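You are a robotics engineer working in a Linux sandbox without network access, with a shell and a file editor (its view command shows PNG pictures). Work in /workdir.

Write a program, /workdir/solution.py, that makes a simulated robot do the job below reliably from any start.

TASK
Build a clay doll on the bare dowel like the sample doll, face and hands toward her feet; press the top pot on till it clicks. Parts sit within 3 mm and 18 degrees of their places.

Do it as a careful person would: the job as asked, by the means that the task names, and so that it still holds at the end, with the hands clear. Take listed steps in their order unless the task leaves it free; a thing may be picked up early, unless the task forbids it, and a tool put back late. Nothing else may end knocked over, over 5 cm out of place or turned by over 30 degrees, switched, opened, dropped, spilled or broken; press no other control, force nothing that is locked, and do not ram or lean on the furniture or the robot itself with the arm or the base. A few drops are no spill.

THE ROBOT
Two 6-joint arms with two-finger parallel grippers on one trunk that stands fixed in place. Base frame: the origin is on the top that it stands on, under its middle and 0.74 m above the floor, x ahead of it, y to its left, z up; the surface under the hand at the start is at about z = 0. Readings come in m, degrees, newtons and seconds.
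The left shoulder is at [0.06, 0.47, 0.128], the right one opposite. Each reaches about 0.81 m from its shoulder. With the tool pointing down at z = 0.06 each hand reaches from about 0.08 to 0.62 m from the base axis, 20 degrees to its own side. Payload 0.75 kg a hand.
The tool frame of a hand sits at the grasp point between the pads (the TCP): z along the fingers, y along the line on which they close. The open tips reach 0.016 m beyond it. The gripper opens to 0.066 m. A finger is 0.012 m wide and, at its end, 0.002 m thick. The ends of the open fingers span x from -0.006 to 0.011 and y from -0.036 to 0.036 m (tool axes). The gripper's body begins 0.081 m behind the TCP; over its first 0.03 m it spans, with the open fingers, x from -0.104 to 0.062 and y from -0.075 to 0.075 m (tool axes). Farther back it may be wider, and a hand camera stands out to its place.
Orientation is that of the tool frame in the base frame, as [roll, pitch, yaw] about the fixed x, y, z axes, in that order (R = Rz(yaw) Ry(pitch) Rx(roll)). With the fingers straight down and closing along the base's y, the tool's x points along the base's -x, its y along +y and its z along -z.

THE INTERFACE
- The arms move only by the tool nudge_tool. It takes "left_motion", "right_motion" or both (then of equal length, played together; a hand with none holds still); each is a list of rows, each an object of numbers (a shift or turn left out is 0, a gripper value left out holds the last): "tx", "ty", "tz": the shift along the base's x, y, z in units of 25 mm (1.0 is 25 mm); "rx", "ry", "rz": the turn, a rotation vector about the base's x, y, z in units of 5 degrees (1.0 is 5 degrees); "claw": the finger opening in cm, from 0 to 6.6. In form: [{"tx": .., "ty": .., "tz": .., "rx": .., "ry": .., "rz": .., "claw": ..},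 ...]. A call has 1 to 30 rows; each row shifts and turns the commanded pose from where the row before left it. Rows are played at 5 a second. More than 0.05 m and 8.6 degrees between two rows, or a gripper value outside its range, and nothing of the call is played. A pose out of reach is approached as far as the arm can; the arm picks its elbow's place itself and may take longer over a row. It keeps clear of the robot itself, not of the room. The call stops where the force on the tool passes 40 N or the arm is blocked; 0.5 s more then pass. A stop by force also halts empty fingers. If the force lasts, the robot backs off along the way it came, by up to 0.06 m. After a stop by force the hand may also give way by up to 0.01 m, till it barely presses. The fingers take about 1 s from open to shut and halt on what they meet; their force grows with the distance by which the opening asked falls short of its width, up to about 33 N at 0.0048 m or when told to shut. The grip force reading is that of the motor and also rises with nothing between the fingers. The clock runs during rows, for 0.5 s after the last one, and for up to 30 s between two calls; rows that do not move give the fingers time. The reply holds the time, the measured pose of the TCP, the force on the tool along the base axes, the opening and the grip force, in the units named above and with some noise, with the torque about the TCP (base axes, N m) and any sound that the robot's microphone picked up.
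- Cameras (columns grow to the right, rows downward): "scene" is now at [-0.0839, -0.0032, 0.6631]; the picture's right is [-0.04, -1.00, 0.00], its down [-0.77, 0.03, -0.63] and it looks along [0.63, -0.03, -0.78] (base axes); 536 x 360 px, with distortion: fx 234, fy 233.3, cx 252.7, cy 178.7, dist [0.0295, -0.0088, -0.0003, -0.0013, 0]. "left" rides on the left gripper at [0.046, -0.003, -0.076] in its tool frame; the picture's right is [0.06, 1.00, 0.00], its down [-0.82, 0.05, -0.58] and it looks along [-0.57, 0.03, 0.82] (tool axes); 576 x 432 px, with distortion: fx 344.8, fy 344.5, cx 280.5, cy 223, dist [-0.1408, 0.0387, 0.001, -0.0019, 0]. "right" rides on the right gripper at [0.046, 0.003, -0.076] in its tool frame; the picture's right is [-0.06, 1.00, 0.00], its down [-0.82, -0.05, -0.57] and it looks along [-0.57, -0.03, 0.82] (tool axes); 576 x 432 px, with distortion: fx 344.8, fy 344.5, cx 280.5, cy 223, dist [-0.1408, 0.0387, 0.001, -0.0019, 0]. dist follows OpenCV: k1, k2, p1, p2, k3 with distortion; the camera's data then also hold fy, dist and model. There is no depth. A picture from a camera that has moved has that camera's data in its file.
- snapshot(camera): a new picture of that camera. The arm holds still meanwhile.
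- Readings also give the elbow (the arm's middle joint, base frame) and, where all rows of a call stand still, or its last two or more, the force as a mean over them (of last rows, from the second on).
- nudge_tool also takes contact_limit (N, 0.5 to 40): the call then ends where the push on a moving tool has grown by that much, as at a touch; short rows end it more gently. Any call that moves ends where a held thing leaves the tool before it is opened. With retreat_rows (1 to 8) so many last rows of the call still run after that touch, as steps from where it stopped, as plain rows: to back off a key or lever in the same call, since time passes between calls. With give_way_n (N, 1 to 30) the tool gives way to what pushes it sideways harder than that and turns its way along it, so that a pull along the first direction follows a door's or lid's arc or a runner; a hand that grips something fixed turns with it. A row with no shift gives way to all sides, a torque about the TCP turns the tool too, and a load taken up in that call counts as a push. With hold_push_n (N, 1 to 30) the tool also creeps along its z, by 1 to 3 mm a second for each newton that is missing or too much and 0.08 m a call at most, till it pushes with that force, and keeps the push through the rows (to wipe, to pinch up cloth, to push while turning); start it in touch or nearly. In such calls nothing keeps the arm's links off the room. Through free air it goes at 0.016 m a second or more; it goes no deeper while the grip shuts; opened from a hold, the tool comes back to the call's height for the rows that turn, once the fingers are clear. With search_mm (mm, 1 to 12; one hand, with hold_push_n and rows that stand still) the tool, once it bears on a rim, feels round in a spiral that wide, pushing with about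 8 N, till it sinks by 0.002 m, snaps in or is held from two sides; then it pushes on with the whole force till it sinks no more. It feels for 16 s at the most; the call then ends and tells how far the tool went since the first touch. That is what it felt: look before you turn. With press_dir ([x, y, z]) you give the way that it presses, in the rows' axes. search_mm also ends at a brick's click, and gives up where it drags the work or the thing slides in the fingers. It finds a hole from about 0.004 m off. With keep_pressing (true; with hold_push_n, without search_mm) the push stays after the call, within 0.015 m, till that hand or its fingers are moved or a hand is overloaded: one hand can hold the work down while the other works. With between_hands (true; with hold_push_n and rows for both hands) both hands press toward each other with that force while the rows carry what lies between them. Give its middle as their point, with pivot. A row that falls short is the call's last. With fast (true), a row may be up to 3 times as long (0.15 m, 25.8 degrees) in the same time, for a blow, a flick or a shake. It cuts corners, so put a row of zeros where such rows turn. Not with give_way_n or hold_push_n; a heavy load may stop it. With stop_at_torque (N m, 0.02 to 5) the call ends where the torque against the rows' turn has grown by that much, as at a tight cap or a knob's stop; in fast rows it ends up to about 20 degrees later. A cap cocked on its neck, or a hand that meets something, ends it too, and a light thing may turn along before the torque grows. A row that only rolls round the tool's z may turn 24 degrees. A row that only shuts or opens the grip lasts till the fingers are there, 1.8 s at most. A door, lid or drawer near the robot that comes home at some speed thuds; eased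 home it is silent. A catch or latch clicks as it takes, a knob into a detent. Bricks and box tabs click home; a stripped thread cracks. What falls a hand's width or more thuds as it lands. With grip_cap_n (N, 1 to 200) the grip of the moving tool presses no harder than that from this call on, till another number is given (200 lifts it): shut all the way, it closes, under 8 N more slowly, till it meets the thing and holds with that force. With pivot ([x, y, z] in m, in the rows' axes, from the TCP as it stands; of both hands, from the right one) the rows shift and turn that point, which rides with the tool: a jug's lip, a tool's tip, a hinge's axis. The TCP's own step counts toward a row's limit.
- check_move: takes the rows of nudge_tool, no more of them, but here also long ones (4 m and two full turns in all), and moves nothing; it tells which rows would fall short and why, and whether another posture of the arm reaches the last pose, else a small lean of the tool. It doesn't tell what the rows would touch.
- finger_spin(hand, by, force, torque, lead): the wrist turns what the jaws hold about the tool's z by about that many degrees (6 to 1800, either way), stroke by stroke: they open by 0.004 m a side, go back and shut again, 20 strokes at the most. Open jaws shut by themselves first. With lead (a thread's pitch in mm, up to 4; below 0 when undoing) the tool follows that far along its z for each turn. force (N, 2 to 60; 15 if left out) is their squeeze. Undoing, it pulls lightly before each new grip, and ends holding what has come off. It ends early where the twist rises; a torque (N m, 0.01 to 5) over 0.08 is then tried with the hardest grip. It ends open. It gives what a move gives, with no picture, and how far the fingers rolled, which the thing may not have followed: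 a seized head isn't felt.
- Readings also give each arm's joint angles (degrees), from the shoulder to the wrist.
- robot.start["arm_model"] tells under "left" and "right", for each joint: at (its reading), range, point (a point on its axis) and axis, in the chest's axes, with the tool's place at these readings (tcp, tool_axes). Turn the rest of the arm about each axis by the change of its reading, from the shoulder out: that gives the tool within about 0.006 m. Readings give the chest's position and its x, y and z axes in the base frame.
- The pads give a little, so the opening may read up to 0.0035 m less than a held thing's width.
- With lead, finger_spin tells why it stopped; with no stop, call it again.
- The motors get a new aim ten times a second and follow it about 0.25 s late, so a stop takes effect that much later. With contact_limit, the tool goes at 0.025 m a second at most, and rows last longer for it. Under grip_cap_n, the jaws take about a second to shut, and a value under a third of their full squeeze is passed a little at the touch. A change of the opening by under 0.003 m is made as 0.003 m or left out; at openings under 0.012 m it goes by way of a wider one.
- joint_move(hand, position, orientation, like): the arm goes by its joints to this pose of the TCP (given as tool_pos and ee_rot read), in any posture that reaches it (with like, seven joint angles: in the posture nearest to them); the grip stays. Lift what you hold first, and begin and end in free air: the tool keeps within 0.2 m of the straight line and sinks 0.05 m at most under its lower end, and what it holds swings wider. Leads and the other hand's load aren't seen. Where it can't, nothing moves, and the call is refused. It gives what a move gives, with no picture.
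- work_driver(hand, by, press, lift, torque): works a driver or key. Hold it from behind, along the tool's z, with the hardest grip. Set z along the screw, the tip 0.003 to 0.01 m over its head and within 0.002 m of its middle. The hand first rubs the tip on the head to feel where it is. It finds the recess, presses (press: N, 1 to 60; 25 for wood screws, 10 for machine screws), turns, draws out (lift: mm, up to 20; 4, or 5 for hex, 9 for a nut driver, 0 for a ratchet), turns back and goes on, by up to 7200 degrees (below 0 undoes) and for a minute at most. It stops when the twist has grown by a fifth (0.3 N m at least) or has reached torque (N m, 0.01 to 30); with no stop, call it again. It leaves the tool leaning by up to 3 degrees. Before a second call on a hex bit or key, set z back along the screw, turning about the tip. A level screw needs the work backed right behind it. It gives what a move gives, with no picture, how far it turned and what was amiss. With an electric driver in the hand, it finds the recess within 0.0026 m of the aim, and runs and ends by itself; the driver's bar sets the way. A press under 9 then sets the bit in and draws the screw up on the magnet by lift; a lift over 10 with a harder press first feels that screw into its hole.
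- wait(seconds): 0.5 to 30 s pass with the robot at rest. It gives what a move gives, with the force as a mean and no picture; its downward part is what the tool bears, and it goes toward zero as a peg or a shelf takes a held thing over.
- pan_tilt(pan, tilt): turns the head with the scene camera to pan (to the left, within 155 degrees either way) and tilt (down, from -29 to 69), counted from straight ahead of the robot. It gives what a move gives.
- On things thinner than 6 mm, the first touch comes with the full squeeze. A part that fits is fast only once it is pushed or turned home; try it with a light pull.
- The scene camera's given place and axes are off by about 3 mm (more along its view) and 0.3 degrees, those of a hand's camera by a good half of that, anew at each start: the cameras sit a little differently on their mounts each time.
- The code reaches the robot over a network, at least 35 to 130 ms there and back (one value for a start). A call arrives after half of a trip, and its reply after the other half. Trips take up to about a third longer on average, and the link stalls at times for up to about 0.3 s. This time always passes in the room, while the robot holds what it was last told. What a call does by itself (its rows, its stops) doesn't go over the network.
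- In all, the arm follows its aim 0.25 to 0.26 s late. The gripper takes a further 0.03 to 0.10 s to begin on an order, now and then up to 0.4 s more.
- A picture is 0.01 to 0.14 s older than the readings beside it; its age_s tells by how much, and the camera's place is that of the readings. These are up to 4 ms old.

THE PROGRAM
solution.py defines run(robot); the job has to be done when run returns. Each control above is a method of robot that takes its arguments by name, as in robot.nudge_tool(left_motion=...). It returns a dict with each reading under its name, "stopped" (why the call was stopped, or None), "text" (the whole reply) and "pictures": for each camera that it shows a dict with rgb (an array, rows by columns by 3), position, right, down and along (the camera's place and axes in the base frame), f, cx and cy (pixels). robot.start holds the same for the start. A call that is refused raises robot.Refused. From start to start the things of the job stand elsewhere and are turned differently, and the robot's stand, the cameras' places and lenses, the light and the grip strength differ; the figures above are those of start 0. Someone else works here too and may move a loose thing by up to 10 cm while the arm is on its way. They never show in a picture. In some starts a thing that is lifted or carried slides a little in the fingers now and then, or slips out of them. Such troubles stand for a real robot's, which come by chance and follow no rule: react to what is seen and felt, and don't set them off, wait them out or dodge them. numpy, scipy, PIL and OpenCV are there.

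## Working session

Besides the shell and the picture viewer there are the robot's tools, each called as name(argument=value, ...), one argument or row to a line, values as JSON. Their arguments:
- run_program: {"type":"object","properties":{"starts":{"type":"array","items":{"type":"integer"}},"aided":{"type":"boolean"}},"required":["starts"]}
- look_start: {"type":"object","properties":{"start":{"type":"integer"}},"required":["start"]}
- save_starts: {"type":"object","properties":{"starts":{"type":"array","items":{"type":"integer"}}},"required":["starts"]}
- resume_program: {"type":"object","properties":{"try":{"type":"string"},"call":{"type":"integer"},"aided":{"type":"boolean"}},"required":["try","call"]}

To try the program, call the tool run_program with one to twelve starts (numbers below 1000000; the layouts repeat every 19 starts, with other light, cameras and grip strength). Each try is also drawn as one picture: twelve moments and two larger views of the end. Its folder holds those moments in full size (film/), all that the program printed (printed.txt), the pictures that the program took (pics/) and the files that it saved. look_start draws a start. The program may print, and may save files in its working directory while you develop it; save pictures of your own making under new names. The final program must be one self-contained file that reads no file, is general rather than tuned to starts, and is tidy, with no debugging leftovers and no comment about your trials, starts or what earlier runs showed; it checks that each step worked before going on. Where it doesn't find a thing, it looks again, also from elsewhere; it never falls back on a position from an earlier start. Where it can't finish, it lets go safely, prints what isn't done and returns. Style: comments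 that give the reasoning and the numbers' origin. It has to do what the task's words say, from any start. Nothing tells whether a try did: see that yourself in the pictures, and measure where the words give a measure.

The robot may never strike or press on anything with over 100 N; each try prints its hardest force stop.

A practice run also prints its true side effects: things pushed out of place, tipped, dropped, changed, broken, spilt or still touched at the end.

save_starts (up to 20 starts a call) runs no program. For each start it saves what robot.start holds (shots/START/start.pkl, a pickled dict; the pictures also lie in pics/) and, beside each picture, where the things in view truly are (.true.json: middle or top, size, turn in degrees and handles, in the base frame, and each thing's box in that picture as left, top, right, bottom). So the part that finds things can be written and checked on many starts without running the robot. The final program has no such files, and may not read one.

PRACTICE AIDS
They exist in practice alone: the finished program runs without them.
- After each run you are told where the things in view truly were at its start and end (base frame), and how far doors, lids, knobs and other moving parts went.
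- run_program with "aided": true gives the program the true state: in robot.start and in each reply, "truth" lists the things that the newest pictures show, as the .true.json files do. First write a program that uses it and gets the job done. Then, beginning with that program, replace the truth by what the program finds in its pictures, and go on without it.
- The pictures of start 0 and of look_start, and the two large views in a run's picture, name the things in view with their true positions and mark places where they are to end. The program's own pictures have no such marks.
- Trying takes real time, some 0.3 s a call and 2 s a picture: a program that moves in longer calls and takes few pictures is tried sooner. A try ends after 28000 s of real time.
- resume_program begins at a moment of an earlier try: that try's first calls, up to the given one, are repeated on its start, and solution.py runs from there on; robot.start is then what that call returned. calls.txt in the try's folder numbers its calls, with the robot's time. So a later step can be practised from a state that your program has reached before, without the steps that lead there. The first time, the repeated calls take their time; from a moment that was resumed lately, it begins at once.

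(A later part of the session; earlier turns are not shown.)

```bash
cd /workdir && cat src/d_arm.py src/e_bench.py
```

```text
# -------------------------------------------------------------------------------------- arms
OPEN = 66 * MM
# An arm's errors: six joint offsets (sized after the stated 2 to 6 degrees), a small shift and turn
# of the hand, and a shift of the whole arm.
ARM_GIVE = np.r_[np.array([1, 1, 1, 4, 4, 4]) * DEG, leeway(3, 3, 0.25, 0.01), np.full(3, 12 * MM)]
# Measured by moving each joint to and fro: how far it trails its command for friction, and how far
# it yields to a torque (per N m).
TRAIL = np.array([0.22, 0.5, 0.45, 0.08, 0.05, 0.2]) * DEG
YIELD = np.array([0, 0.15, 0.14, 0.5, 0.3, 0]) * DEG


class Trouble(Exception):
    """A step did not work."""


def sag(side, q):
    """What to add to joint commands for the arm's own weight (masses in kg, usual for such an arm)."""
    elbow, wrist, tool = links(side, q + np.vstack([np.zeros(6), 1e-4 * np.eye(6)]))
    energy = 9.81 * (0.77 * elbow[:, 2, 3] + 0.63 * wrist[:, 2, 3] + 0.6 * (tool @ [-0.025, 0, -0.09, 1])[:, 2])
    return YIELD * (energy[1:] - energy[0]) / 1e-4


def spaced(start, end, count):
    return np.linspace(np.array(start, float), np.array(end, float), count)


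def hand_balls(opening):
    """The hand as balls (x, y, z, radius) in the tool frame, from its stated extent and pictures of it."""
    blade = np.vstack([spaced(tip, root, 9) for tip, root in zip(FINGER[:4], FINGER[4:])])
    blade = np.vstack([np.c_[blade, np.zeros(len(blade))], spaced((-8, 20, -66, 17), (15, 20, -66, 17), 2)])
    blade[:, 1] += opening / 2 / MM
    return MM * np.vstack([
        blade, blade * [1, -1, 1, 1],
        spaced((-8, -62, -96, 15), (-8, 62, -96, 15), 7), spaced((10, -62, -96, 15), (10, 62, -96, 15), 7),  # rail
        spaced((54, -12, -72, 2), (54, 12, -72, 2), 4), spaced((60, -12, -83, 2), (60, 12, -83, 2), 4),      # camera
        spaced((40, 0, -90, 17), (25, 0, -110, 17), 2),
        spaced((-102, -20, -97, 2), (-102, 20, -97, 2), 7), spaced((-90, -10, -113, 14), (-90, 10, -113, 14), 3),
        spaced((-75, 0, -122, 22), (-35, 0, -120, 22), 3),                                      # housing on top
        spaced((0, 0, -125, 34), (0, 0, -200, 34), 4)])                                         # motor and wrist


class Arm:
    """One arm: its readings, its calibration and moves that allow for its soft joints.

    Joint angles are always those of the readings; tool poses are always the true ones.
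    """

    def __init__(self, robot, side):
        self.robot, self.side = robot, side
        self.errors, self.calibrated = np.zeros(len(ARM_GIVE)), False
        self.tint, self.held = None, None           # `held` is a Thing posed in the tool frame
        self.read(robot.start)
        self.mount = self.told_mount = inv(self.reading) @ View(robot.start["pictures"][side], 1).told
        self.goal, self.bias, self.way = self.q, np.zeros(6), np.zeros(6)
        self.command = links(side, self.q + sag(side, self.q))[2]

    def read(self, reply):
        axes = Rotation.from_euler("xyz", reply[self.side + "_ee_rot"], degrees=True).as_matrix()
        self.reading = pose_of(reply[self.side + "_tool_pos"], axes)
        self.q = joints_for(self.side, self.reading)
        self.opening = reply[self.side + "_grip_width"]
        self.reply = reply

    def tool_at(self, q, errors=None):
        errors = self.errors if errors is None else errors
        return shift(*errors[12:]) @ links(self.side, q + errors[:6])[2] @ moved(np.eye(4), errors[6:12])

    def joints_at(self, T):
        nominal = shift(*-self.errors[12:]) @ T @ inv(moved(np.eye(4), self.errors[6:12]))
        return joints_for(self.side, nominal) - self.errors[:6]

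    @property
    def tool(self):
        return self.tool_at(self.q)

    def camera_sway(self, q):
        """How the camera's pose depends on each of the arm's errors."""
        here = self.tool_at(q) @ self.mount
        return np.transpose([step_to(here, self.tool_at(q, self.errors + e) @ self.mount) / 1e-5
                             for e in 1e-5 * np.eye(len(self.errors))])

    def balls(self, q, opening=None, held=None):
        """Centres (..., n, 3) and radii of balls that cover the hand, what it holds and the links."""
        hand = hand_balls(self.opening if opening is None else opening)
        if held:
            hand = np.vstack([hand, np.c_[apply(held.pose, RIMS[held.name]), np.zeros(len(RIMS[held.name]))]])
        elbow, wrist, _ = links(self.side, q + self.errors[:6])
        limbs = np.concatenate([apply(wrist, spaced((0, 0, 0), (0, 0, -FOREARM), 6)),
                                apply(elbow, spaced((-UPPER_ARM[0], 0, 0), np.negative(UPPER_ARM), 6)[:3])], -2)
        centres = np.concatenate([apply(self.tool_at(q), hand[:, :3]), limbs + self.errors[12:]], -2)
        return centres, np.r_[hand[:, 3], np.full(9, 0.04)]

    def play(self, goals, claw=None):
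        """Move through joint goals, one a row, each led by the friction and sag expected there.

        Returns False if the robot cut the move short.
        """
        rows = []
        for q in goals:
            self.way = np.where(np.abs(q - self.goal) > 0.02 * DEG, np.sign(q - self.goal), self.way)
            self.goal = q
            pose = links(self.side, q + self.bias + self.way * TRAIL + sag(self.side, q))[2]
            step = step_to(self.command, pose) / np.repeat([0.025, 5 * DEG], 3)
            rows.append(dict(zip(("tx", "ty", "tz", "rx", "ry", "rz"), map(float, step))))
            self.command = pose
        rows.append({"tx": 0.0} if claw is None else {"claw": float(np.clip(claw * 100, 0, 6.6))})
        self.heard = ""
        for first in range(0, len(rows), 30):
            self.read(self.robot.nudge_tool(**{self.side + "_motion": rows[first:first + 30]}))
            self.heard += self.reply["text"]
            if self.reply["stopped"]:
                self.command, self.goal = self.reading, self.q
                return False
        return True

    def follow(self, waypoints, pace=0.03):
        """Run through joint waypoints at `pace` metres a row, easing in and out."""
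        path = np.vstack([spaced(a, b, 40)[1:] for a, b in zip([self.goal, *waypoints], waypoints)])
        path = np.vstack([self.goal, path])
        tools = self.tool_at(path)
        turns = Rotation.from_matrix(tools[1:, :3, :3] @ np.swapaxes(tools[:-1, :3, :3], 1, 2)).magnitude()
        effort = np.max([norm(np.diff(tools[:, :3, 3], axis=0), axis=1) / pace, turns / (pace * 200 * DEG),
                         np.abs(np.diff(path, axis=0)).max(1) / (pace * 300 * DEG)], 0)
        run = np.r_[0, np.cumsum(effort + 1e-9)]
        strides = np.r_[0.5, np.ones(int(run[-1])), 0.5, 0.2]
        stops = np.cumsum(strides) / strides.sum() * run[-1]
        return self.play(np.transpose([np.interp(stops, run, joint) for joint in path.T]))

    def line(self, start, end, stride):
        """Joint goals for a straight move of the tool, `stride` metres apart."""
        step = step_to(start, end)
        count = int(max(norm(step[:3]) / stride, norm(step[3:]) / (stride * 250 * DEG))) + 1
        return self.joints_at(np.array([moved(start, step * k / count) for k in range(1, count + 1)]))

    def slide(self, end, stride=0.008):
        goals = self.line(self.tool_at(self.goal), end, stride)
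        if np.isnan(goals).any():
            raise Trouble("a straight move is out of reach")
        return self.play(goals)

    def learn(self):
        """Fold most of what the joints fell short by into the commands to come."""
        self.bias += 0.8 * (self.goal - self.q)

    def trim(self, point, place, across):
        """Bring a point of the tool frame to a place, as measured along the two directions `across`.

        Joints 4 and 5 alone do it: they have the least friction, so they follow a correction of a
        fraction of a millimetre.  Returns how far off the point still is.
        """
        nudges = 1e-4 * np.array([np.zeros(6), [0, 0, 0, 1, 0, -np.cos(self.q[4])], [0, 0, 0, 0, 1, 0]])
        for last in (False, False, False, True):
            offs = (place - (self.tool_at(self.q + nudges) @ np.r_[point, 1])[:, :3]) @ np.transpose(across)
            if last or not 0.4 * MM < norm(offs[0]) < 4 * MM:
                return norm(offs[0])
            J = (offs[0] - offs[1:]).T / 1e-4
            self.bias += np.linalg.solve(J.T @ J + 0.04 ** 2 * np.eye(2), J.T @ offs[0]) @ nudges[1:] / 1e-4
            self.play([self.goal])

    def creep(self, end, stride=0.003):
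        """Move slowly to a pose, and learn on the way what it takes to get there to a millimetre."""
        self.learn()
        if not self.slide(end, stride):
            raise Trouble(f"the {self.side} arm was stopped: {self.reply['stopped']}")

    def grip(self, opening):
        return self.play([], claw=opening)

    def view(self, picture):
        view = View(picture, 1 if self.tint is None else self.tint)
        view.arm, view.q = self, joints_for(self.side, view.told @ inv(self.told_mount))
        view.give = leeway(0.3, 0.3, 0.08, 0.08)     # what the error model leaves unexplained
        view.hand = Thing("fingers", np.eye(4), pieces=fingers(self.opening))
        return view

    def find_mount(self, views):
        """Place the camera on the hand by where the fingers show in its pictures."""
        found = []
        for view in views:
            hand, others = view.hand, view.things
            hand.pose = hand.home = view.pose @ inv(self.mount)
            hand.give, view.things = leeway(4, 4, 0.01, 0.01), [hand]
            adjust([view], [hand], (20, 10, 5, 2))
            found.append((inv(hand.pose) @ view.pose)[:3, 3])
            view.things, view.slack = others, np.zeros(6)
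        self.mount = pose_of(np.median(found, 0), self.mount[:3, :3])

    def snapshot(self):
        return self.view(self.robot.snapshot(camera=self.side)["pictures"][self.side])


def rims(name):
    """A few points round a part that stand for it when it is carried."""
    points = np.vstack([piece.points for piece in SHAPES[name]])
    ways = rings([(0.3, -1), (1, -1), (1, 0), (1, 1)], 8)
    return points[np.unique((points @ ways.T).argmax(0))]


RIMS = {name: rims(name) for name in ORDER}


# ------------------------------------------------------------------------------------- bench
RADII = dict(zip(ORDER, np.array([28.5, 24.3, 17, 12.5, 19.5, 15, 21.5, 15]) * MM))
# The robot's own fixed parts as upright cylinders (x, y, radius, top), measured in the scene
# picture: the camera pole with its foot, and each arm's plate and turret.
FIXTURES = [(-0.02, 0, 0.052, 0.09), (-0.035, 0, 0.04, 0.75)] + [
    (0.06, y, radius, top) for y in (-0.47, 0.47) for radius, top in ((0.112, 0.025), (0.075, 0.16))]
WALL = 0.64                                 # a wall stands just beyond the left arm's plate
RESTS = {"right": shift(0.30, -0.50, 0.30) @ pointing(0, 70 * DEG),
         "left": shift(0.30, 0.50, 0.30) @ pointing(0, 70 * DEG)}
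SIGHT = np.array([-np.sin(19 * DEG), 0, np.cos(19 * DEG)])     # from a hand's camera, past the fingertips


def cylinders(thing, stacked=0):
    """Upright cylinders (x, y, radius, top) that cover a thing; `stacked` parts are on the stand."""
    x, y, z = thing.pose[:3, 3]
    if thing.name == "stand":
        feet = thing.pose @ [36 * MM, 0, 21 * MM, 1]
        return [(x, y, 45 * MM, z + BASE_HEIGHT), (*feet[:2], 13 * MM, feet[2]), (x, y, 3 * MM, z + DOWEL_TOP)] + [
            (x, y, norm(RIMS[name][:, :2], axis=1).max(), z + SEATS[name] + HEIGHTS[name]) for name in ORDER[:stacked]]
    if thing.name == "sample":              # a card leans on its base
        return [(x, y, 58 * MM, z + 32 * MM), (x, y, 33 * MM, z + 228 * MM)]
    points = apply(thing.pose, RIMS[thing.name])
    middle = (points.min(0) + points.max(0))[:2] / 2
    return [(*middle, norm(points[:, :2] - middle, axis=1).max(), points[:, 2].max())]


class Bench:
    """What is known about the work place, and the ways of looking at it and moving about in it."""

    def __init__(self, robot):
        self.robot = robot
        self.right, self.left = self.arms = [Arm(robot, "right"), Arm(robot, "left")]
        self.tint = self.board = self.stand = self.sample = self.overview = None
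        self.parts = {}                     # loose parts by name
        self.stacked = 0                    # how many parts are on the dowel
        self.random = np.random.default_rng(0)

    @property
    def things(self):
        return [t for t in (self.board, self.stand, self.sample, *self.parts.values()) if t]

    def ground(self, points):
        """Height of the board or the table under the points."""
        local = (points[..., :2] - self.board.pose[:2, 3]) @ self.board.pose[:2, :2]
        return np.where((np.abs(local) < BOARD[:2] / 2).all(-1), BOARD[2], 0)

    # ------------------------------------------------------------------------------- moving

    def obstacles(self, ignore=None):
        return FIXTURES + [c for t in self.things[1:] if t is not ignore for c in cylinders(t, self.stacked)]

    def clearance(self, arm, q, opening=None, held=None, ignore=None, close=False):
        """Least distance of the arm from anything, for each set of joint angles; -1 out of range.

        In `close` work the fingers are placed by sight, and a millimetre above what a part rests on
        is as good as a centimetre elsewhere.
        """
        valid = ((q > JOINTS_LOW) & (q < JOINTS_HIGH)).all(-1)
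        result = np.full(valid.shape, -1.0)
        centres, radii = arm.balls(q[valid], opening, held)
        x, y, z = np.moveaxis(np.float32(centres), -1, 0)
        worth = np.where((radii == 0) & close, 15, 1)
        if self.stand is None:              # nothing seen yet: all but the upper arm stays above the dolls
            gap = np.where(np.arange(len(radii)) < len(radii) - 3, z - 0.24, 1)
        else:
            local = np.abs((centres[..., :2] - self.board.pose[:2, 3]) @ self.board.pose[:2, :2]) - BOARD[:2] / 2
            gap = np.minimum(z * worth, np.maximum(local.max(-1), (z - BOARD[2]) * worth))
        gap = np.minimum(gap, WALL - y)
        for cx, cy, radius, top in self.obstacles(ignore):
            beside, above = np.hypot(x - cx, y - cy) - radius, z - top
            if self.stand and (cx, cy) == tuple(self.stand.pose[:2, 3]):
                above = above * worth
            gap = np.minimum(gap, np.hypot(beside.clip(0), above.clip(0)) + np.maximum(beside, above).clip(None, 0))
        other = self.left if arm is self.right else self.right
        others, other_radii = other.balls(other.q)
        bulky, mine = other_radii > 0.02, radii > 0.012
        apart = norm(centres[:, mine, None] - others[bulky], axis=-1) - other_radii[bulky] - 0.06
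        gap[:, mine] = np.minimum(gap[:, mine], apart.min(-1))
        result[valid] = (gap - radii).min(-1)
        return result

    def route(self, arm, goal):
        """Joint waypoints that keep clear of everything: the shortest way through a few trial postures."""
        def clear(q):
            return self.clearance(arm, q, held=arm.held)

        ends = np.array([arm.goal, goal])
        margin = 0.02 if arm.calibrated else 0.04
        margins = np.minimum(margin, clear(ends) - 2 * MM)
        tools = arm.tool_at(ends)
        nodes = arm.joints_at(np.array([raised(T, height) for T in tools for height in (0.03, 0.07, 0.14, 0.22)]))
        for spread in (0.5, 1, 1.5):
            steps = self.random.normal([0, 0, 0.14, 0, 0, 0], spread * np.array([0.05, 0.05, 0.08, 0.3, 0.3, 0.3]), (60, 6))
            between = ends[0] + self.random.random((60, 1)) * (ends[1] - ends[0])
            nodes = np.vstack([nodes, arm.joints_at(np.array([moved(T, step) for T in tools for step in steps])),
                               between + self.random.normal(0, 0.3 * spread, (60, 6))])
            nodes = nodes[clear(nodes) > margin]
            every = np.vstack([ends, nodes])
            cost = norm((every[:, None] - every) * [1, 1, 0.8, 0.3, 0.4, 0.15], axis=-1) + 0.02
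            passed = set()
            for _ in range(250):
                lengths, before = dijkstra(cost, indices=1, return_predecessors=True)
                if not np.isfinite(lengths[0]):
                    break
                path = [0]
                while path[-1] != 1:
                    path.append(before[path[-1]])
                for a, b in set(zip(path, path[1:])) - passed:
                    q = spaced(every[a], every[b], int(cost[a, b] / 0.025) + 3)
                    way = np.linspace(0, cost[a, b], len(q))
                    # Close to either end the margin need not be wider than it is at that end.
                    need = np.minimum(margins[0] + 0.1 * way if a == 0 else margin,
                                      margins[1] + 0.1 * way[::-1] if b == 1 else margin)
                    if (clear(q) < np.minimum(need, margin)).any():
                        cost[a, b] = cost[b, a] = np.inf
                        break
                    passed.add((a, b))
                else:
                    return list(every[path[1:]])
        raise Trouble(f"no free way for the {arm.side} arm")

    def travel(self, arm, pose):
        goal = arm.joints_at(pose)
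        if np.isnan(goal).any():
            raise Trouble(f"a place is out of the {arm.side} arm's reach")
        if np.abs(goal - arm.goal).max() > 0.1 * DEG:
            arm.bias = np.zeros(6)
            if not arm.follow(self.route(arm, goal), 0.02 if arm.held else 0.032):
                raise Trouble(f"the {arm.side} arm was stopped: {arm.reply['stopped']}")

    def rest(self, arm):
        self.travel(arm, RESTS[arm.side])

    def lookouts(self, arm, target, distances, pitches, margin):
        """Free tool poses, and their joint angles, from which the camera has a clear sight of the target."""
        headings = bearing(target - SHOULDERS[arm.side][:3, 3]) + np.arange(-180, 180, 15) * DEG
        axes = pointing(*(a.ravel() for a in np.meshgrid(headings, np.array(pitches) * DEG)))
        poses = np.vstack([shift(*target) @ axes @ shift(*-(arm.mount[:3, 3] + d * SIGHT)) for d in distances])
        q = arm.joints_at(poses)
        good = self.clearance(arm, q, OPEN) > margin
        rays = target + np.linspace(0.1, 1, 20)[:, None] * ((poses @ arm.mount)[:, None, :3, 3] - target)
        for x, y, radius, top in FIXTURES + cylinders(self.sample) + cylinders(self.stand, self.stacked)[3:]:
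            if np.hypot(target[0] - x, target[1] - y) > radius:
                good &= ~((np.hypot(rays[..., 0] - x, rays[..., 1] - y) < radius + 0.015) & (rays[..., 2] < top)).any(1)
        return poses[good], q[good]

    # ------------------------------------------------------------------------------ looking

    def look(self, arm=None):
        """A new picture from an arm's camera, or else the scene camera's."""
        view = arm.snapshot() if arm else View(self.robot.snapshot(camera="scene")["pictures"]["scene"],
                                               1 if self.tint is None else self.tint)
        view.things = self.things
        if not arm:
            view.things = view.things + [self.body(a) for a in self.arms]
            if self.overview:
                view.slack = self.overview.slack
        return view

    @staticmethod
    def body(arm):
        """The arm as a thing that hides others from the scene camera."""
        centres, radii = arm.balls(arm.q)
        around = rings([(0, -1), (1, -0.5), (1, 0.5), (0, 1)], 6)
        cloud = (centres[:, None] + (radii[:, None, None] + 0.015) * around) / MM
        return Thing("arm", np.eye(4), pieces=[Piece("black", np.vstack(cloud[span]))
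                                               for span in (slice(0, -9), slice(-9, -3), slice(-4, None))])

    def spot(self, name, views, near=None, within=0.15):
        """The likeliest place of a thing's foot, by its colours in all of the views, and its score."""
        places = GRID if near is None else GRID[norm(GRID - near[:2], axis=1) < within]
        for x, y, radius, _ in FIXTURES:
            places = places[np.hypot(places[:, 0] - x, places[:, 1] - y) > radius]
        feet = np.c_[places, self.ground(places)]
        total, count = np.zeros(len(feet)), np.zeros(len(feet))
        for view in views:
            index, drawn = view.paint([t for t in view.things + self.things if t.name not in ("board", name)])
            hidden = cv2.dilate(np.uint8(index >= 0), np.ones((5, 5), np.uint8)) > 0

            def blob(colour, height, radius):
                return spot_scores(view, colour, feet + [0, 0, height], radius, hidden)

            if name == "sample":
                score = np.mean([blob(SHAPES[n][0].colour, SEATS[n] + HEIGHTS[n] / 2, RADII[n])
                                 for n in ("skirt", "frill", "bodice", "large pot", "small pot")], 0)
            elif name == "stand":
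                score = blob("white", BASE_HEIGHT, 42 * MM) + np.nan_to_num(np.mean(
                    [blob("wood", height, 4 * MM) for height in (0.04, 0.07, 0.1, 0.13, 0.16, 0.19)], 0))
            else:
                score = blob(SHAPES[name][0].colour, HEIGHTS[name] / 2, RADII[name])
                if name == "head":          # black alone might be a shadow
                    score = 2 * np.sqrt(score.clip(0) * blob("tan", HEIGHTS[name] / 2, RADII[name]).clip(0.02))
            total, count = total + np.nan_to_num(score), count + np.isfinite(score)
        score = total / np.maximum(count, 1)
        return feet[score.argmax()], score.max()

    def survey(self):
        """Raise the arms out of the way and find the board, the two stands and the parts."""
        for arm in self.arms:
            if arm.tool[2, 3] < 0.285:
                arm.slide(raised(arm.tool, 0.285 - arm.tool[2, 3]), 0.02)
        for arm in self.arms:
            self.rest(arm)
        for pan, tilt in ((0, 58), (0, 66), (20, 55), (-20, 55)):
            self.robot.pan_tilt(pan=pan, tilt=tilt)
            self.tint = self.board = self.stand = self.sample = None
            view = self.look()
            # The reddest third of the near surface is bare table; that gives a first colour balance.
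            near = np.c_[GRID, np.zeros(len(GRID))][(GRID[:, 0] < 0.35) & (np.abs(GRID[:, 1]) < 0.35)][::7]
            warmth = view.lookup(view.rgb[..., 0] / view.rgb[..., 2], view.project(near), 0)
            self.tint = median_colour(view, near[warmth > np.percentile(warmth, 65)]) / TABLE_TINT
            view.balance(self.tint)
            self.board = Thing("board", find_board(view), leeway(10, 0.2, 0.05, 3))
            grey = median_colour(view, apply(self.board.pose, 0.9 * SHAPES["board"][0].points))
            view.balance(grey)
            self.tint = self.tint * grey
            foot, sample_score = self.spot("sample", [view])
            self.sample = Thing("sample", shift(*foot), STANDING)
            foot, stand_score = self.spot("stand", [view], self.board.pose[:3, 3], 0.3)
            self.stand = Thing("stand", shift(*foot), STANDING)
            if min(sample_score, stand_score) > 0.2:
                break
        else:
            raise Trouble("the stand and the sample doll were not found")
        # The boldest colours first: each part found is masked out for the fainter ones.
        for name in ("frill", "skirt", "large pot", "pad", "bodice", "small pot", "head", "necklace"):
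            foot, score = self.spot(name, [view])
            if score > 0.25:
                self.parts[name] = Thing(name, shift(*foot), leeway(10, 3, 8, 90))
        view.things = self.things + view.things[-2:]
        self.overview = view

    def calibrate(self, arm, count=8):
        """Find an arm's errors from pictures of the bench taken in postures that differ widely."""
        nearest = self.stand if arm is self.right else self.sample
        found = [self.lookouts(arm, target, (0.22, 0.30), (45, 60, 75, 90, 105), 0.045)
                 for target in (self.stand.pose[:3, 3] + [0, 0, 0.04], nearest.pose[:3, 3] + [0, 0, 0.09])]
        poses, q = (np.concatenate(column) for column in zip(*found))
        chosen = [np.abs(q - q.mean(0)).sum(1).argmin()]
        while len(chosen) < count:
            chosen.append(norm((q[:, None] - q[chosen]) * [1, 2, 2, 0.7, 1, 0.5], axis=-1).min(1).argmax())
        views = []
        for k in sorted(chosen, key=lambda k: q[k, 5]):
            try:
                self.travel(arm, poses[k])
            except Trouble:
                continue
            views.append(self.look(arm))
        return self.fit_arm(arm, views)

    def fit_arm(self, arm, views):
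        top = apply(self.board.pose, SHAPES["board"][0].points * [0.8, 0.9, 1])
        greys = [median_colour(view, top, view.paint(view.things)[0] > 0) for view in views]
        arm.tint = np.median([grey for grey in greys if grey is not None], 0)
        for view in views:
            view.balance(arm.tint)
        arm.find_mount(views)
        marks = [t for t in self.things if t.name not in FACING]
        if self.right.calibrated:           # the second arm joins the first one's frame
            marks, views_too = [t for t in marks if t.name not in ORDER], []
            for thing in marks:
                thing.home, thing.give = thing.pose, leeway(0.5, 0.2, 0.05, 1)
        else:
            views_too = [self.overview]
            adjust(views_too, marks, (4, 3, 2))
        for reaches in ((20, 14), (14, 10, 7)):
            for view in views:
                view.slack = np.zeros(6)
                view.turn_onto(self.things)
            adjust(views_too + views, marks, reaches, arm)
        shares = adjust(views_too + views, marks, (5, 3, 2, 2), arm)
        arm.calibrated = True
        return shares
```

```bash
cd /workdir && cat src/f_find.py src/g_plan.py
```

```text
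# ------------------------------------------------------------------------------ finding parts

def attitudes(name):
    """The ways in which a part may lie, each with a factor that favours the likelier ones."""
    def turns(count):
        return turn(2, np.arange(count) * 2 * np.pi / count)

    spins = turns(18 if name in FACING else 1)
    ways = [(T, 1.0) for T in spins]
    ways += [(H @ turn(1, 17 * DEG) @ inv(H) @ T, 0.97) for H in turns(6) for T in spins[::2]]      # on the board's edge
    ways += [(H @ turn(1, np.pi / 2) @ T, 0.95) for H in turns(15) for T in spins[::3]]
    if HEIGHTS[name] > 10 * MM:             # the flat rings are the same either way up
        ways += [(turn(1, np.pi) @ T, 0.93) for T in spins[::2]]
    return ways


class Swatch:
    """How well the pixels of a view fit the colours of one kind of thing."""

    def __init__(self, view, thing):
        self.view = view
        self.colours = sorted({piece.colour for piece in thing.pieces})
        own = apply(inv(view.pose), thing.centre[None])[0]
        self.pixel = own[2] / view.f
        nearer = [t for t in view.things if t.name not in ("board", "fingers", thing.name)
                  and norm(t.pose[:2, 3] - view.pose[:2, 3]) < norm(thing.centre[:2] - view.pose[:2, 3])]
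        glare = ramp(view.hsv[..., 1], 0.45, 0.25) * ramp(view.hsv[..., 2], 1.5, 2)       # tells nothing either way
        shows = (view.inside & (view.paint(nearer)[0] < 0)) * (1 - glare)
        self.maps = np.dstack([(likeness(view.hsv, colour) - 0.35) * shows for colour in self.colours])

    def agreement(self, thing, offsets):
        """Area on which the thing's colours are borne out, less that on which they are not, for each offset."""
        index, drawn = self.view.paint([thing])
        layer = np.array([self.colours.index(p.colour) if t is thing else -1 for t, p, _, _ in drawn] + [-1])
        stride = max(1, round(1.2 * MM / self.pixel))
        layers = layer[index[::stride, ::stride]]
        v, u = np.nonzero(layers >= 0)
        moves = self.view.project(thing.centre + offsets) - self.view.project(thing.centre[None])
        uv = np.clip(np.round(np.c_[u, v] * stride + moves[:, None]), 0, self.view.size - 1).astype(int)
        return self.maps[uv[..., 1], uv[..., 0], layers[v, u]].sum(1) * (stride * self.pixel) ** 2


def best_fit(views, trials, offsets, reaches):
    """Of many trial poses (thing, factor), the one that fits the views best once it is refined.

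    Returns it with the share of its outline that was found.
    """
    swatches = [Swatch(view, trials[0][0]) for view in views]
    merits = []
    for thing, factor in trials:
        scores = sum(swatch.agreement(thing, offsets) for swatch in swatches)
        thing.pose = thing.home = shift(*offsets[scores.argmax()]) @ thing.pose
        merits.append(scores.max() * factor)

    def refine(thing, reaches):
        for view in views:
            view.things = [t for t in view.things if t.name != thing.name] + [thing]
            view.slack = np.zeros(6)
        return adjust(views, [thing], reaches)[thing]

    results = {}
    for k in np.argsort(merits)[::-1][:5]:
        thing, factor = trials[k]
        share = refine(thing, reaches)
        results[thing] = sum(swatch.agreement(thing, np.zeros((1, 3)))[0] for swatch in swatches) * factor * (1 + share)
    best = max(results, key=results.get)
    return best, refine(best, reaches[-3:]) if results[best] > 0 else 0


def lattice(reach, step, axes):
    """Offsets on a square grid in the plane of two axes."""
    steps = np.arange(-reach, reach + step / 2, step)
    offsets = np.zeros((len(steps) ** 2, 3))
    offsets[:, axes] = np.stack(np.meshgrid(steps, steps), -1).reshape(-1, 2)
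    return offsets


class Finder(Bench):
    """Finds out exactly how the parts lie, on the bench and in the hand."""

    def refresh(self):
        """Follow up, in a scene picture, things that are plainly no longer where they were."""
        view = self.look()
        for thing in [self.stand, *self.parts.values()]:
            if self.spot(thing.name, [view], thing.centre, 0.02)[1] < 0.15:
                foot, score = self.spot(thing.name, [view], thing.centre, 0.13)
                if score > 0.3:
                    thing.pose = thing.home = shift(*foot) @ turn(2, bearing(thing.pose[:, 0]))

    def search(self, name):
        """Look for a part all over the bench: with the scene camera, then from above with each hand's."""
        self.parts.pop(name, None)
        for arm in self.arms:
            self.rest(arm)
        foot, score = self.spot(name, [self.look()])
        for arm, x, y in ((self.right, 0.35, -0.25), (self.right, 0.1, -0.25), (self.right, 0.4, 0),
                          (self.left, 0.35, 0.25), (self.left, 0.1, 0.25)):
            if score > 0.25:
                break
            views = self.inspect(arm, np.array([x, y, 0]), (0.32, 0.4), 1)
            foot, score = self.spot(name, views) if views else (foot, 0)
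        if score <= 0.25:
            raise Trouble(f"the {name} was not found")
        self.parts[name] = Thing(name, shift(*foot))

    def inspect(self, arm, target, distances, count):
        """Up to `count` pictures of a place, from the nearest postures that differ by 30 degrees in their sight."""
        self.engage(arm)
        poses, q = self.lookouts(arm, target, distances, (55, 70, 85, 100), 0.025)
        sights = poses[:, :3, :3] @ SIGHT
        views, open_to_try = [], np.ones(len(q), bool)
        while len(views) < count and open_to_try.any():
            effort = norm((q - arm.goal) * [1, 1, 1, 0.6, 0.6, 0.4], axis=1)
            k = np.flatnonzero(open_to_try)[effort[open_to_try].argmin()]
            open_to_try &= sights @ sights[k] < np.cos(30 * DEG)
            self.travel(arm, poses[k])
            views.append(self.look(arm))
        return views

    def engage(self, arm):
        """Get the other arm out of the way and this one ready."""
        self.rest(self.left if arm is self.right else self.right)
        if not arm.calibrated:
            self.calibrate(arm)
        if not arm.held and arm.opening < OPEN - 2 * MM:
            arm.grip(OPEN)

    def locate(self, name):
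        """Measure the pose of a loose part from two close pictures."""
        for _ in range(4):
            if name not in self.parts:
                self.search(name)
            aim = self.parts[name].centre
            views = self.inspect(self.right, aim, (0.17, 0.23), 2)
            if len(views) < 2:
                views = self.inspect(self.left, aim, (0.17, 0.23), 2) or views
            foot, score = self.spot(name, views, aim, 0.13)
            if score < 0.2:
                del self.parts[name]
            elif norm(foot[:2] - aim[:2]) > 0.035:
                self.parts[name] = Thing(name, shift(*foot))
            elif self.pose_part(name, views, foot):
                return self.parts[name]
            else:
                del self.parts[name]
        raise Trouble(f"the {name} could not be made out")

    def pose_part(self, name, views, foot):
        trials = []
        for T, factor in attitudes(name):
            points = apply(T, RIMS[name])
            middle = np.r_[T[:2, 2] * HEIGHTS[name] / 2, points[:, 2].min()]
            trials.append((Thing(name, shift(*foot - middle) @ T, LOOSE), factor))
        part, share = best_fit(views, trials, lattice(9 * MM, 1.5 * MM, [0, 1]), (10, 7, 5, 3, 2))
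        if tilt_of(part.pose) < 5 * DEG:    # it stands flat
            part.pose = part.home = shift(*part.pose[:3, 3]) @ turn(2, bearing(part.pose[:, 0]))
            part.give = leeway(3, 3, 0.1, 10)
            share = adjust(views, [part], (3, 2))[part]
        self.parts[name] = part
        note("posed", name, part, share, views)
        return share > 0.4

    def measure_held(self, arm, view):
        """Update the pose of the held part in the tool frame; it may have slid in the fingers."""
        held = arm.held
        give = np.array([3 * MM, 1 * MM, 3 * MM, 4 * DEG, 8 * DEG, 4 * DEG])
        held.home, held.give, close = held.pose, give, view.in_hand(held)
        share = adjust([close], [held], (16, 10, 6, 4, 2, 2))[held]
        if share < 0.5:
            about = shift(*(held.home[:3, 3] + held.home[:3, 2] * GRIPS[held.name][0] * MM))
            trials = [(Thing(held.name, about @ turn(1, angle) @ inv(about) @ held.home, give), 1)
                      for angle in np.arange(-40, 41, 8) * DEG]
            other, other_share = best_fit([close], trials, lattice(12 * MM, 1.5 * MM, [0, 2]), (16, 10, 6, 4, 2, 2))
            if other_share > share:
                held.pose, share = other.pose, other_share
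        note("held", held.name, held, share, [view.in_hand(held)], arm)
        if share < 0.3:
            raise Trouble(f"the {held.name} is not in the hand as it should be")


# ----------------------------------------------------------------------------- planning grips
# The fingers close across a part's axis, so that they centre it.  For each part, in mm and degrees:
# the height of the grip (where the part is widest), how far beyond the TCP the pads meet it (low
# grips need the very tips), its width, and the best pitch of the hand.  The pitch is a trade: the
# housing on top of the hand has to pass the dowel, the camera underneath has to clear the table.
GRIPS = {"skirt": (10, 9, 57, 36), "frill": (6, 11, 49, 37), "bodice": (20, 5, 47, 48), "necklace": (5, 11, 24, 55),
         "head": (18.4, 6, 39.5, 50), "pad": (5, 11, 30, 55), "large pot": (13.4, 7, 42.5, 50),
         "small pot": (10, 9, 29.5, 60)}
PITCHES = np.array([32, 35, 38, 41, 45, 50, 55, 60, 66, 73, 81, 90]) * DEG
AZIMUTHS = np.arange(-180, 180, 10) * DEG
# The bodice is held across its shoulders; the fingers have to pass the head's bun.
SKEW = {"bodice": 1 * DEG, "head": 41 * DEG}
BACK_OFF = shift(0, 0, -45 * MM)            # the hand comes and goes along its fingers
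LIFT, HOVER = 25 * MM, 28 * MM
DROP = 3 * MM                               # a part that hangs high in the fingers may settle by this much
ENOUGH, AMPLE = 5 * MM, 22 * MM             # clearances


def opening_for(name):
    return min(OPEN, (GRIPS[name][2] + 20) * MM)


def grasps(name):
    """Tool poses in the part's frame, by pitch and azimuth."""
    height, depth = np.array(GRIPS[name][:2]) * MM
    azimuths = AZIMUTHS[np.abs(np.sin(AZIMUTHS)) <= np.sin(SKEW.get(name, np.pi / 2))]
    pinch = np.array([3.3 * MM, 0, depth])
    x, _, z = FINGER[0] * MM - pinch        # the fingers' lowest corner stays 1.5 mm above the part's underside
    return np.array([shift(0, 0, max(height, 1.5 * MM + z * np.sin(pitch) + x * np.cos(pitch)))
                     @ pointing(azimuths, np.full(len(azimuths), pitch)) @ shift(*-pinch) for pitch in PITCHES])


class Planner(Finder):
    """Chooses grips that work both where a part is taken and where it has to go."""

    def room(self, arm, poses, name, ignore=None):
        """The least clearance over the first axis of `poses`; 10 degrees to a joint's limit count as 2 cm."""
        result = np.full(poses.shape[1:-2], AMPLE)
        for q in arm.joints_at(poses):
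            free = result > 0
            spare = ENOUGH + 0.1 * np.nan_to_num(np.minimum(q - JOINTS_LOW, JOINTS_HIGH - q)[free].min(-1))
            gap = self.clearance(arm, q[free], opening_for(name), ignore=ignore, close=True)
            result[free] = np.min([result[free], spare, gap], 0)
        return result

    def room_on_bench(self, arm, tools, part):
        way = np.array([tools, tools @ BACK_OFF, raised(tools, LIFT), tools @ shift(0, 0, -20 * MM)])
        return self.room(arm, way, part.name, part)

    def room_on_dowel(self, arm, grips, name):
        heights = np.linspace(SEATS[name], DOWEL_TOP + HOVER, 6)
        way = [raised(self.stand.pose, height) @ grips for height in heights]
        return self.room(arm, np.array(way + [way[0] @ BACK_OFF]), name)

    def final_grasps(self, arm, name):
        """The grasps of a part, each with the room that it leaves on the way down the dowel."""
        grips = grasps(name)
        room = self.room_on_dowel(arm, grips, name)
        if name not in FACING:              # a round part may go on with any side to the front
            room = np.broadcast_to(room.max(1, keepdims=True), room.shape)
        liking = np.broadcast_to(-0.3 * MM * np.abs(PITCHES / DEG - GRIPS[name][3])[:, None], room.shape)
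        usable = room > ENOUGH
        return grips[usable], room[usable], liking[usable]

    def best_final(self, arm, part, finals):
        """The best of the final grasps for a part as it lies, and its room (below ENOUGH: there is none)."""
        grips, room, liking = finals
        if not len(grips):
            return None, -1
        here = self.room_on_bench(arm, part.pose @ grips, part)
        both = np.minimum(here, room)
        best = np.where(both > ENOUGH, both + 0.2 * (here + room) + liking, -1).argmax()
        return grips[best], both[best]

    def heading_on_dowel(self, arm):
        """The turn of the held part about the dowel that leaves the hand most room, or None."""
        name, grip = arm.held.name, inv(arm.held.pose)
        yaws = np.array([0, -3, 3, -6, 6]) * DEG if name in FACING else AZIMUTHS
        room = self.room_on_dowel(arm, turn(2, yaws) @ raised(grip, DROP), name)
        if name in FACING:
            merit = np.minimum(room, 2 * ENOUGH) - 0.02 * np.abs(yaws)
        else:                               # among the roomy headings, the one with the wrist least twisted
            q = arm.joints_at(raised(self.stand.pose, DOWEL_TOP) @ turn(2, yaws) @ grip)
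            merit = room - 0.004 * np.nan_to_num(np.abs(q[:, 3]) + np.abs(q[:, 4] - 55 * DEG))
        best = np.where(room > 0.6 * ENOUGH, merit, -1).argmax()
        return yaws[best] if room[best] > 0.6 * ENOUGH else None

    def staging(self, arm, part, grip, finals):
        """A free, flat place on which `arm` can stand the part so that the right arm has a final grasp."""
        places = GRID[::9][(np.abs(GRID[::9] - [0.3, -0.12]) < [0.2, 0.26]).all(1)]
        radius = norm(RIMS[part.name][:, :2], axis=1).max()
        flat = np.ptp(self.ground(places[:, None] + rings([(radius + 5 * MM, 0)], 8)[:, :2]), axis=1) == 0
        space = np.min([norm(places - [x, y], axis=1) - r - radius for x, y, r, _ in self.obstacles(part)], 0)
        merit = np.where(flat & (space > 0.015), np.minimum(space, 0.06) - 0.15 * norm(places - [0.3, -0.15], axis=1), -1)
        yaws, best = turn(2, AZIMUTHS[::2]), (ENOUGH, None)
        for _ in range(25):
            if merit.max() == -1 or best[0] > 3 * ENOUGH:
                break
            place = places[merit.argmax()]
            merit[norm(places - place, axis=1) < 0.04] = -1
            poses = shift(*place, self.ground(place)) @ yaws
            room = self.room_on_bench(arm, poses @ raised(grip, DROP), part)
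            for k in np.argsort(-room)[:len(yaws) if part.name in FACING else 1]:
                if room[k] > best[0]:
                    then = self.room_on_bench(self.right, poses[k] @ finals[0], part).clip(None, finals[1])
                    both = min(room[k], then.max(initial=-1))
                    best = max(best, (both, poses[k]), key=lambda pair: pair[0])
        return best[1]

    def choose(self, part):
        """An arm and a grasp for a part: one that can go on to the dowel, or else one that can move it."""
        finals = self.final_grasps(self.right, part.name)
        grip, room = self.best_final(self.right, part, finals)
        if room > ENOUGH:
            return self.right, grip
        grips = grasps(part.name)
        steepness = np.broadcast_to(-0.01 * np.abs(PITCHES - 65 * DEG)[:, None], grips.shape[:2]).ravel()
        grips = grips.reshape(-1, 4, 4)
        for arm in self.arms:
            room = self.room_on_bench(arm, part.pose @ grips, part)
            for k in np.argsort(-(room + steepness))[:40:3]:
                if room[k] > ENOUGH and self.staging(arm, part, grips[k], finals) is not None:
                    return arm, grips[k]
        raise Trouble(f"no way to grip the {part.name}")
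```

```bash
cd /workdir && cat src/h_build.py src/z_run.py dev/tail.py dev/lib.py dev/build.sh dev/n.sh
```

```text
# ---------------------------------------------------------------------------------- building

class Builder(Planner):
    """Takes the parts one by one and threads them on the dowel."""

    def pick(self, arm, part, grip):
        name = part.name
        if arm is not self.right or not arm.calibrated:
            self.engage(arm)
        arm.grip(opening_for(name))
        self.travel(arm, part.pose @ grip @ BACK_OFF)
        # A last look from where the hand now is takes out what is left of the arm's errors.
        view = self.look(arm)
        part.home, part.give = part.pose, leeway(3, 3, 0.1 if tilt_of(part.pose) < 1 * DEG else 2, 3)
        view.give = np.full(6, 1e-6)
        share = adjust([view], [part], (14, 8, 5, 3, 2))[part]
        note("near", name, part, share, [view])
        if share < 0.35:
            raise Trouble(f"the {name} is no longer where it was")
        target = part.pose @ grip
        for short in (18 * MM, 5 * MM, 0):
            arm.creep(target @ shift(0, 0, -short), 0.004)
        arm.trim(np.zeros(3), target[:3, 3], [target[:3, 1], [0, 0, 1]])
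        note("at", name, step_to(target, arm.tool))
        arm.grip(0)
        note("gripped", name, arm.opening)
        if arm.opening < 0.55 * GRIPS[name][2] * MM:
            raise Trouble(f"the fingers missed the {name}")
        arm.held = Thing(name, inv(arm.tool) @ part.pose)
        del self.parts[name]
        arm.creep(raised(target, LIFT), 0.005)

    def let_go(self, arm):
        """Open the fingers and draw them back."""
        name, arm.held = arm.held.name, None
        arm.grip(opening_for(name))
        arm.slide(arm.tool_at(arm.goal) @ BACK_OFF, 0.006)

    def set_down(self, arm):
        held = arm.held
        place = self.staging(arm, held, inv(held.pose), self.final_grasps(self.right, held.name))
        if place is None:
            raise Trouble(f"no place to put the {held.name} down")
        self.travel(arm, raised(place, LIFT) @ inv(held.pose))
        self.measure_held(arm, self.look(arm))
        for height in (10 * MM, 3 * MM, -1.5 * MM):
            arm.creep(raised(place, height) @ inv(held.pose))
        self.parts[held.name] = Thing(held.name, place)
        self.let_go(arm)

    def sight_dowel(self, arm, views):
        """Add a picture to `views`, and measure in them both the held part and the dowel."""
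        view = self.look(arm)
        self.measure_held(arm, view)
        view.things = view.things + [Thing(arm.held.name, view.pose @ inv(arm.mount) @ arm.held.pose)]
        view.give = leeway(0.1, 0.1, 0.03, 0.03)
        views.append(view)
        self.stand.give = leeway(2, 2, 0.05, 0.5)
        share = adjust(views, [self.stand], (30, 15, 8, 4, 2, 2) if len(views) == 1 else (5, 3, 2))[self.stand]
        note("dowel", "stand", self.stand, share, [view])
        if share < 0.4:
            raise Trouble("the dowel is not where it was")

    def thread(self, arm, yaw):
        held, name = arm.held, arm.held.name

        def tool(height):
            return raised(self.stand.pose, height) @ turn(2, yaw) @ inv(held.pose)

        def height():
            return (arm.tool @ held.pose)[2, 3] - self.stand.pose[2, 3]

        self.travel(arm, tool(DOWEL_TOP + HOVER))
        self.stand.home, views = self.stand.pose, []
        self.sight_dowel(arm, views)
        for above in (18 * MM, 11 * MM, 6 * MM):
            arm.creep(tool(DOWEL_TOP + above))
        line = tool(DOWEL_TOP)
        self.sight_dowel(arm, views)
        for above in (6 * MM, 2.5 * MM):
            arm.slide(raised(line, above), 0.002)
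            off = arm.trim(held.pose[:3, 3], self.stand.pose[:3, 3], np.eye(3)[:2])
            note("centred", name, off, height() - DOWEL_TOP, tilt_of(arm.tool @ held.pose) / DEG)
        arm.slide(raised(line, -9 * MM), 0.0015)
        note("entered", name, height() - DOWEL_TOP, (arm.tool @ held.pose - self.stand.pose)[:2, 3], arm.reply["text"][:0])
        self.measure_held(arm, self.look(arm))
        if height() > DOWEL_TOP - 4.5 * MM:
            raise Trouble(f"the {name} missed the dowel")
        stops = np.linspace(height(), SEATS[name] + 5 * MM, int((DOWEL_TOP - SEATS[name]) / 0.03) + 2)[1:]
        for stop in [*stops[stops < height()], SEATS[name] - 1 * MM]:
            arm.creep(tool(stop), 0.004)
            note("down", name, stop, height() - stop, (arm.tool @ held.pose - self.stand.pose)[:2, 3], tilt_of(arm.tool @ held.pose) / DEG)
            if height() > stop + 8 * MM:
                raise Trouble(f"the {name} is stuck on the dowel")
        self.let_go(arm)
        self.stacked += 1
        self.stand.pieces = doll(self.stacked)
        view = self.look(arm)
        self.stand.home, self.stand.give = self.stand.pose, leeway(3, 1, 0.05, 1)
        share = adjust([view], [self.stand], (14, 8, 5, 3, 2))[self.stand]
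        note("placed", "stand", self.stand, share, [view])

    def add(self, name):
        for _ in range(4):
            part = self.locate(name)
            arm, grip = self.choose(part)
            note("chose", name, arm.side, np.arcsin(-grip[2, 2]) / DEG, bearing((part.pose @ grip)[:, 2]) / DEG)
            self.pick(arm, part, grip)
            self.measure_held(arm, self.look(arm))
            yaw = self.heading_on_dowel(arm)
            if yaw is not None:
                note("heading", name, bearing((self.stand.pose @ turn(2, yaw) @ inv(arm.held.pose))[:, 2]) / DEG)
                return self.thread(arm, yaw)
            self.set_down(arm)


def run(robot):
    builder = Builder(robot)
    builder.survey()
    builder.calibrate(builder.right)
    for name in ORDER:
        builder.add(name)
    builder.rest(builder.right)


# ---- development wrapper (not part of the final program)
import pickle as _pickle, traceback as _tb, time as _time
np.set_printoptions(precision=2, suppress=True, linewidth=200)
class _Rec:
    def __init__(s, r):
        s._r = r; s.start = r.start; s.Refused = r.Refused; s.log = [('start', {}, s._strip(r.start))]; s.truth = {}
        s._tr(r.start)
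    def _tr(s, d):
        for t in d.get('truth') or []: s.truth[t['name']] = t
    def _strip(s, d):
        d = dict(d); d['pictures'] = {k: {a: b for a, b in p.items() if a != 'rgb'} for k, p in (d.get('pictures') or {}).items()}; return d
    def __getattr__(s, n):
        def f(**k):
            try: d = getattr(s._r, n)(**k)
            except s.Refused as e:
                s.log.append((n, k, {'refused': str(e)})); raise
            s.log.append((n, k, s._strip(d))); s._tr(d); return d
        return f
_TN = {'doll skirt':'skirt','doll frill':'frill','doll bodice':'bodice','doll necklace':'necklace','doll head':'head','pot pad':'pad','large water pot':'large pot','small water pot':'small pot','doll stand':'stand','sample doll':'sample'}
def _overlay(v, name, s=1.0):
    im = cv2.resize((255*np.clip(v.rgb[:,:,::-1]/2.2,0,1)**.8).astype('u1'),None,fx=s,fy=s,interpolation=cv2.INTER_CUBIC); index, drawn = v.paint(v.things)
    for k,(t,p,c,l) in enumerate(drawn):
        if t.name in ('board','arm'): continue
        for u in v.outline(index,drawn,k)[1]: cv2.circle(im,(int((u[0]+.5)*s*16-8),int((u[1]+.5)*s*16-8)),12,(0,255,0) if p.colour not in('green','teal') else (255,0,255),-1,cv2.LINE_AA,4)
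    return im[::-1,::-1].copy() if v.f > 300 else im
def _f(x):
    if isinstance(x, str): return x
    x = np.asarray(x, float)
    return '%.2f' % x if x.ndim == 0 else '[' + ' '.join('%.1f' % y for y in x) + ']'
def note(what, name, *a):
    k = len(REC.log) - 1; out = []
    if a and isinstance(a[0], Thing):
        t, share, views = a[:3]; arm = a[3] if len(a) > 3 else None
        P = arm.tool @ t.pose if arm else t.pose
        out = ['%.2f' % share, _f(P[:3, 3] / MM), 'tilt %.1f yaw %.0f' % (tilt_of(P) / DEG, bearing(P[:, 0]) / DEG), 'moved', _f(step_to(t.home, t.pose) / np.repeat([MM, DEG], 3))]
        T = [x for n, x in REC.truth.items() if _TN.get(n) == name]
        if T: out += ['TRUE', _f(np.array(T[0]['centre']) / MM), 'tilt %d yaw %d' % (T[0]['tilt'], (T[0]['yaw'] + 90) % 360 - 180)]
        for i, v in enumerate(views):
            w = copy(v); w.things = [x for x in v.things if x.name != t.name] + [t]
            cv2.imwrite('n%03d_%s_%s%d.jpg' % (k, what, name.replace(' ', ''), i), _overlay(w, name))
    elif what == 'at': out = [_f(a[0] / np.repeat([MM, DEG], 3))]
    elif what in ('gripped', 'entered'): out = [_f(x if isinstance(x, str) else np.asarray(x) / MM) for x in a]
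    elif what in ('centred', 'down'): out = [_f(np.asarray(x) / MM) for x in a[:-1]] + [_f(a[-1])]
    else: out = [_f(x) for x in a]
    with open('notes.txt', 'a') as f: f.write(' '.join([str(k), what, name] + out) + '\n')
_run = run
def run(robot):
    global REC
    REC = r = _Rec(robot); t = _time.process_time()
    try: _run(r)
    except Exception: print(_tb.format_exc()[-1500:])
    finally: _pickle.dump(r.log, open('log.pkl', 'wb'))
    print('calls', len(r.log), 'cpu %.0f' % (_time.process_time() - t))
import pickle,json,os,sys,glob,time
sys.path.insert(0,'/workdir/dev')
for _f in sorted(glob.glob('/workdir/src/[a-y]_*.py')): exec(compile(open(_f).read(),_f,'exec'))
from mont import montage
np.set_printoptions(precision=2,suppress=True,linewidth=200)
TN={'doll skirt':'skirt','doll frill':'frill','doll bodice':'bodice','doll necklace':'necklace','doll head':'head','pot pad':'pad','large water pot':'large pot','small water pot':'small pot','doll stand':'stand','sample doll':'sample','narrow project board':'board'}
def truth(T):
    o={}
    for t in T:
        n=TN.get(t['name'])
        if n is None: continue
        R=turn(2,(t['yaw']-90)*DEG); off={'head':-.0065,'bodice':.0065,'sample':.0025}.get(n,0)
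        c=np.array(t['centre'])-R[:3,0]*off; c[2]=t['foot_top_z'][0] if t['tilt']<2 else c[2]-HEIGHTS.get(n,0)/2
        o[n]=Thing(n,shift(*c)@R,STANDING); o[n].tilt=t['tilt']
    return o
def picture(v,s=1,gamma=.8): return cv2.resize((255*np.clip(v.rgb[:,:,::-1]/2.2,0,1)**gamma).astype('u1'),None,fx=s,fy=s,interpolation=cv2.INTER_CUBIC)
def overlay(v,s=1.5,things=None,crop=None,flip=True,pad=25):
    im=picture(v,s); index,drawn=v.paint(v.things if things is None else things); box=[]
    for k,(t,p,c,l) in enumerate(drawn):
        _,at,n=v.outline(index,drawn,k)
        if crop is not None and (t is crop or t.name==crop): box.append(v.pixels(l))
        for u in at: cv2.circle(im,(int((u[0]+.5)*s*16-8),int((u[1]+.5)*s*16-8)),10,(0,255,0) if p.colour not in('green','teal') else (255,0,255),-1,cv2.LINE_AA,4)
    if crop is not None:
        if not box: return None
        b=np.vstack(box); a=np.clip((b.min(0)-pad)*s,0,None).astype(int); b=np.clip((b.max(0)+pad)*s,0,None).astype(int); im=im[a[1]:b[1],a[0]:b[0]]
        if im.size==0: return None
    return im[::-1,::-1].copy() if flip and v.f>300 else im
class Done(BaseException): pass
class Replay:
    class Refused(Exception): pass
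    def __init__(s,path,stop=None):
        s.path=path if path.startswith('runs') else 'runs/'+path; s.log=pickle.load(open(s.path+'/log.pkl','rb')); s.k=0; s.stop=stop; s.truth={}
        F=sorted((f for f in glob.glob(s.path+'/pics/*.png') if '/000_' not in f),key=lambda f:int(os.path.basename(f).split('_')[0])); s.files={(0,c):f'{s.path}/pics/000_{c}.png' for c in('scene','left','right')}
        s.files.update(zip([(k,c) for k,l in enumerate(s.log) if k for c in l[2].get('pictures',{})],F))
        s.start=s.get(0)
    def get(s,k):
        d=dict(s.log[k][2]); d['pictures']={c:dict(p,rgb=cv2.imread(s.files[k,c])[:,:,::-1]) for c,p in d.get('pictures',{}).items()}
        for t in d.get('truth') or []: s.truth[t['name']]=t
        return d
    def __getattr__(s,n):
        if n.startswith('_'): raise AttributeError(n)
        def f(**k):
            s.k+=1
            if s.k>=len(s.log) or s.k==s.stop: raise Done('end')
            if s.log[s.k][0]!=n: raise Done(f'diverged at {s.k}: {n} for {s.log[s.k][0]}')
            return s.get(s.k)
        return f

def note(*a): pass
#!/bin/bash
# usage: build.sh [experiment file]   (default: the real job)
cd /workdir
cat src/[a-y]_*.py ${1:-src/z_run.py} dev/tail.py > solution.py
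python3 -m py_compile solution.py && echo built
#!/bin/bash
# n.sh run pattern [cols] [scale]: montage of the note pictures
rm -f /tmp/a.png; cd /workdir; python3 dev/mont.py /tmp/a.png ${3:-4} ${4:-0.7} $(ls runs/$1/n*.jpg | grep -E "$2" | head -${5:-16})
```

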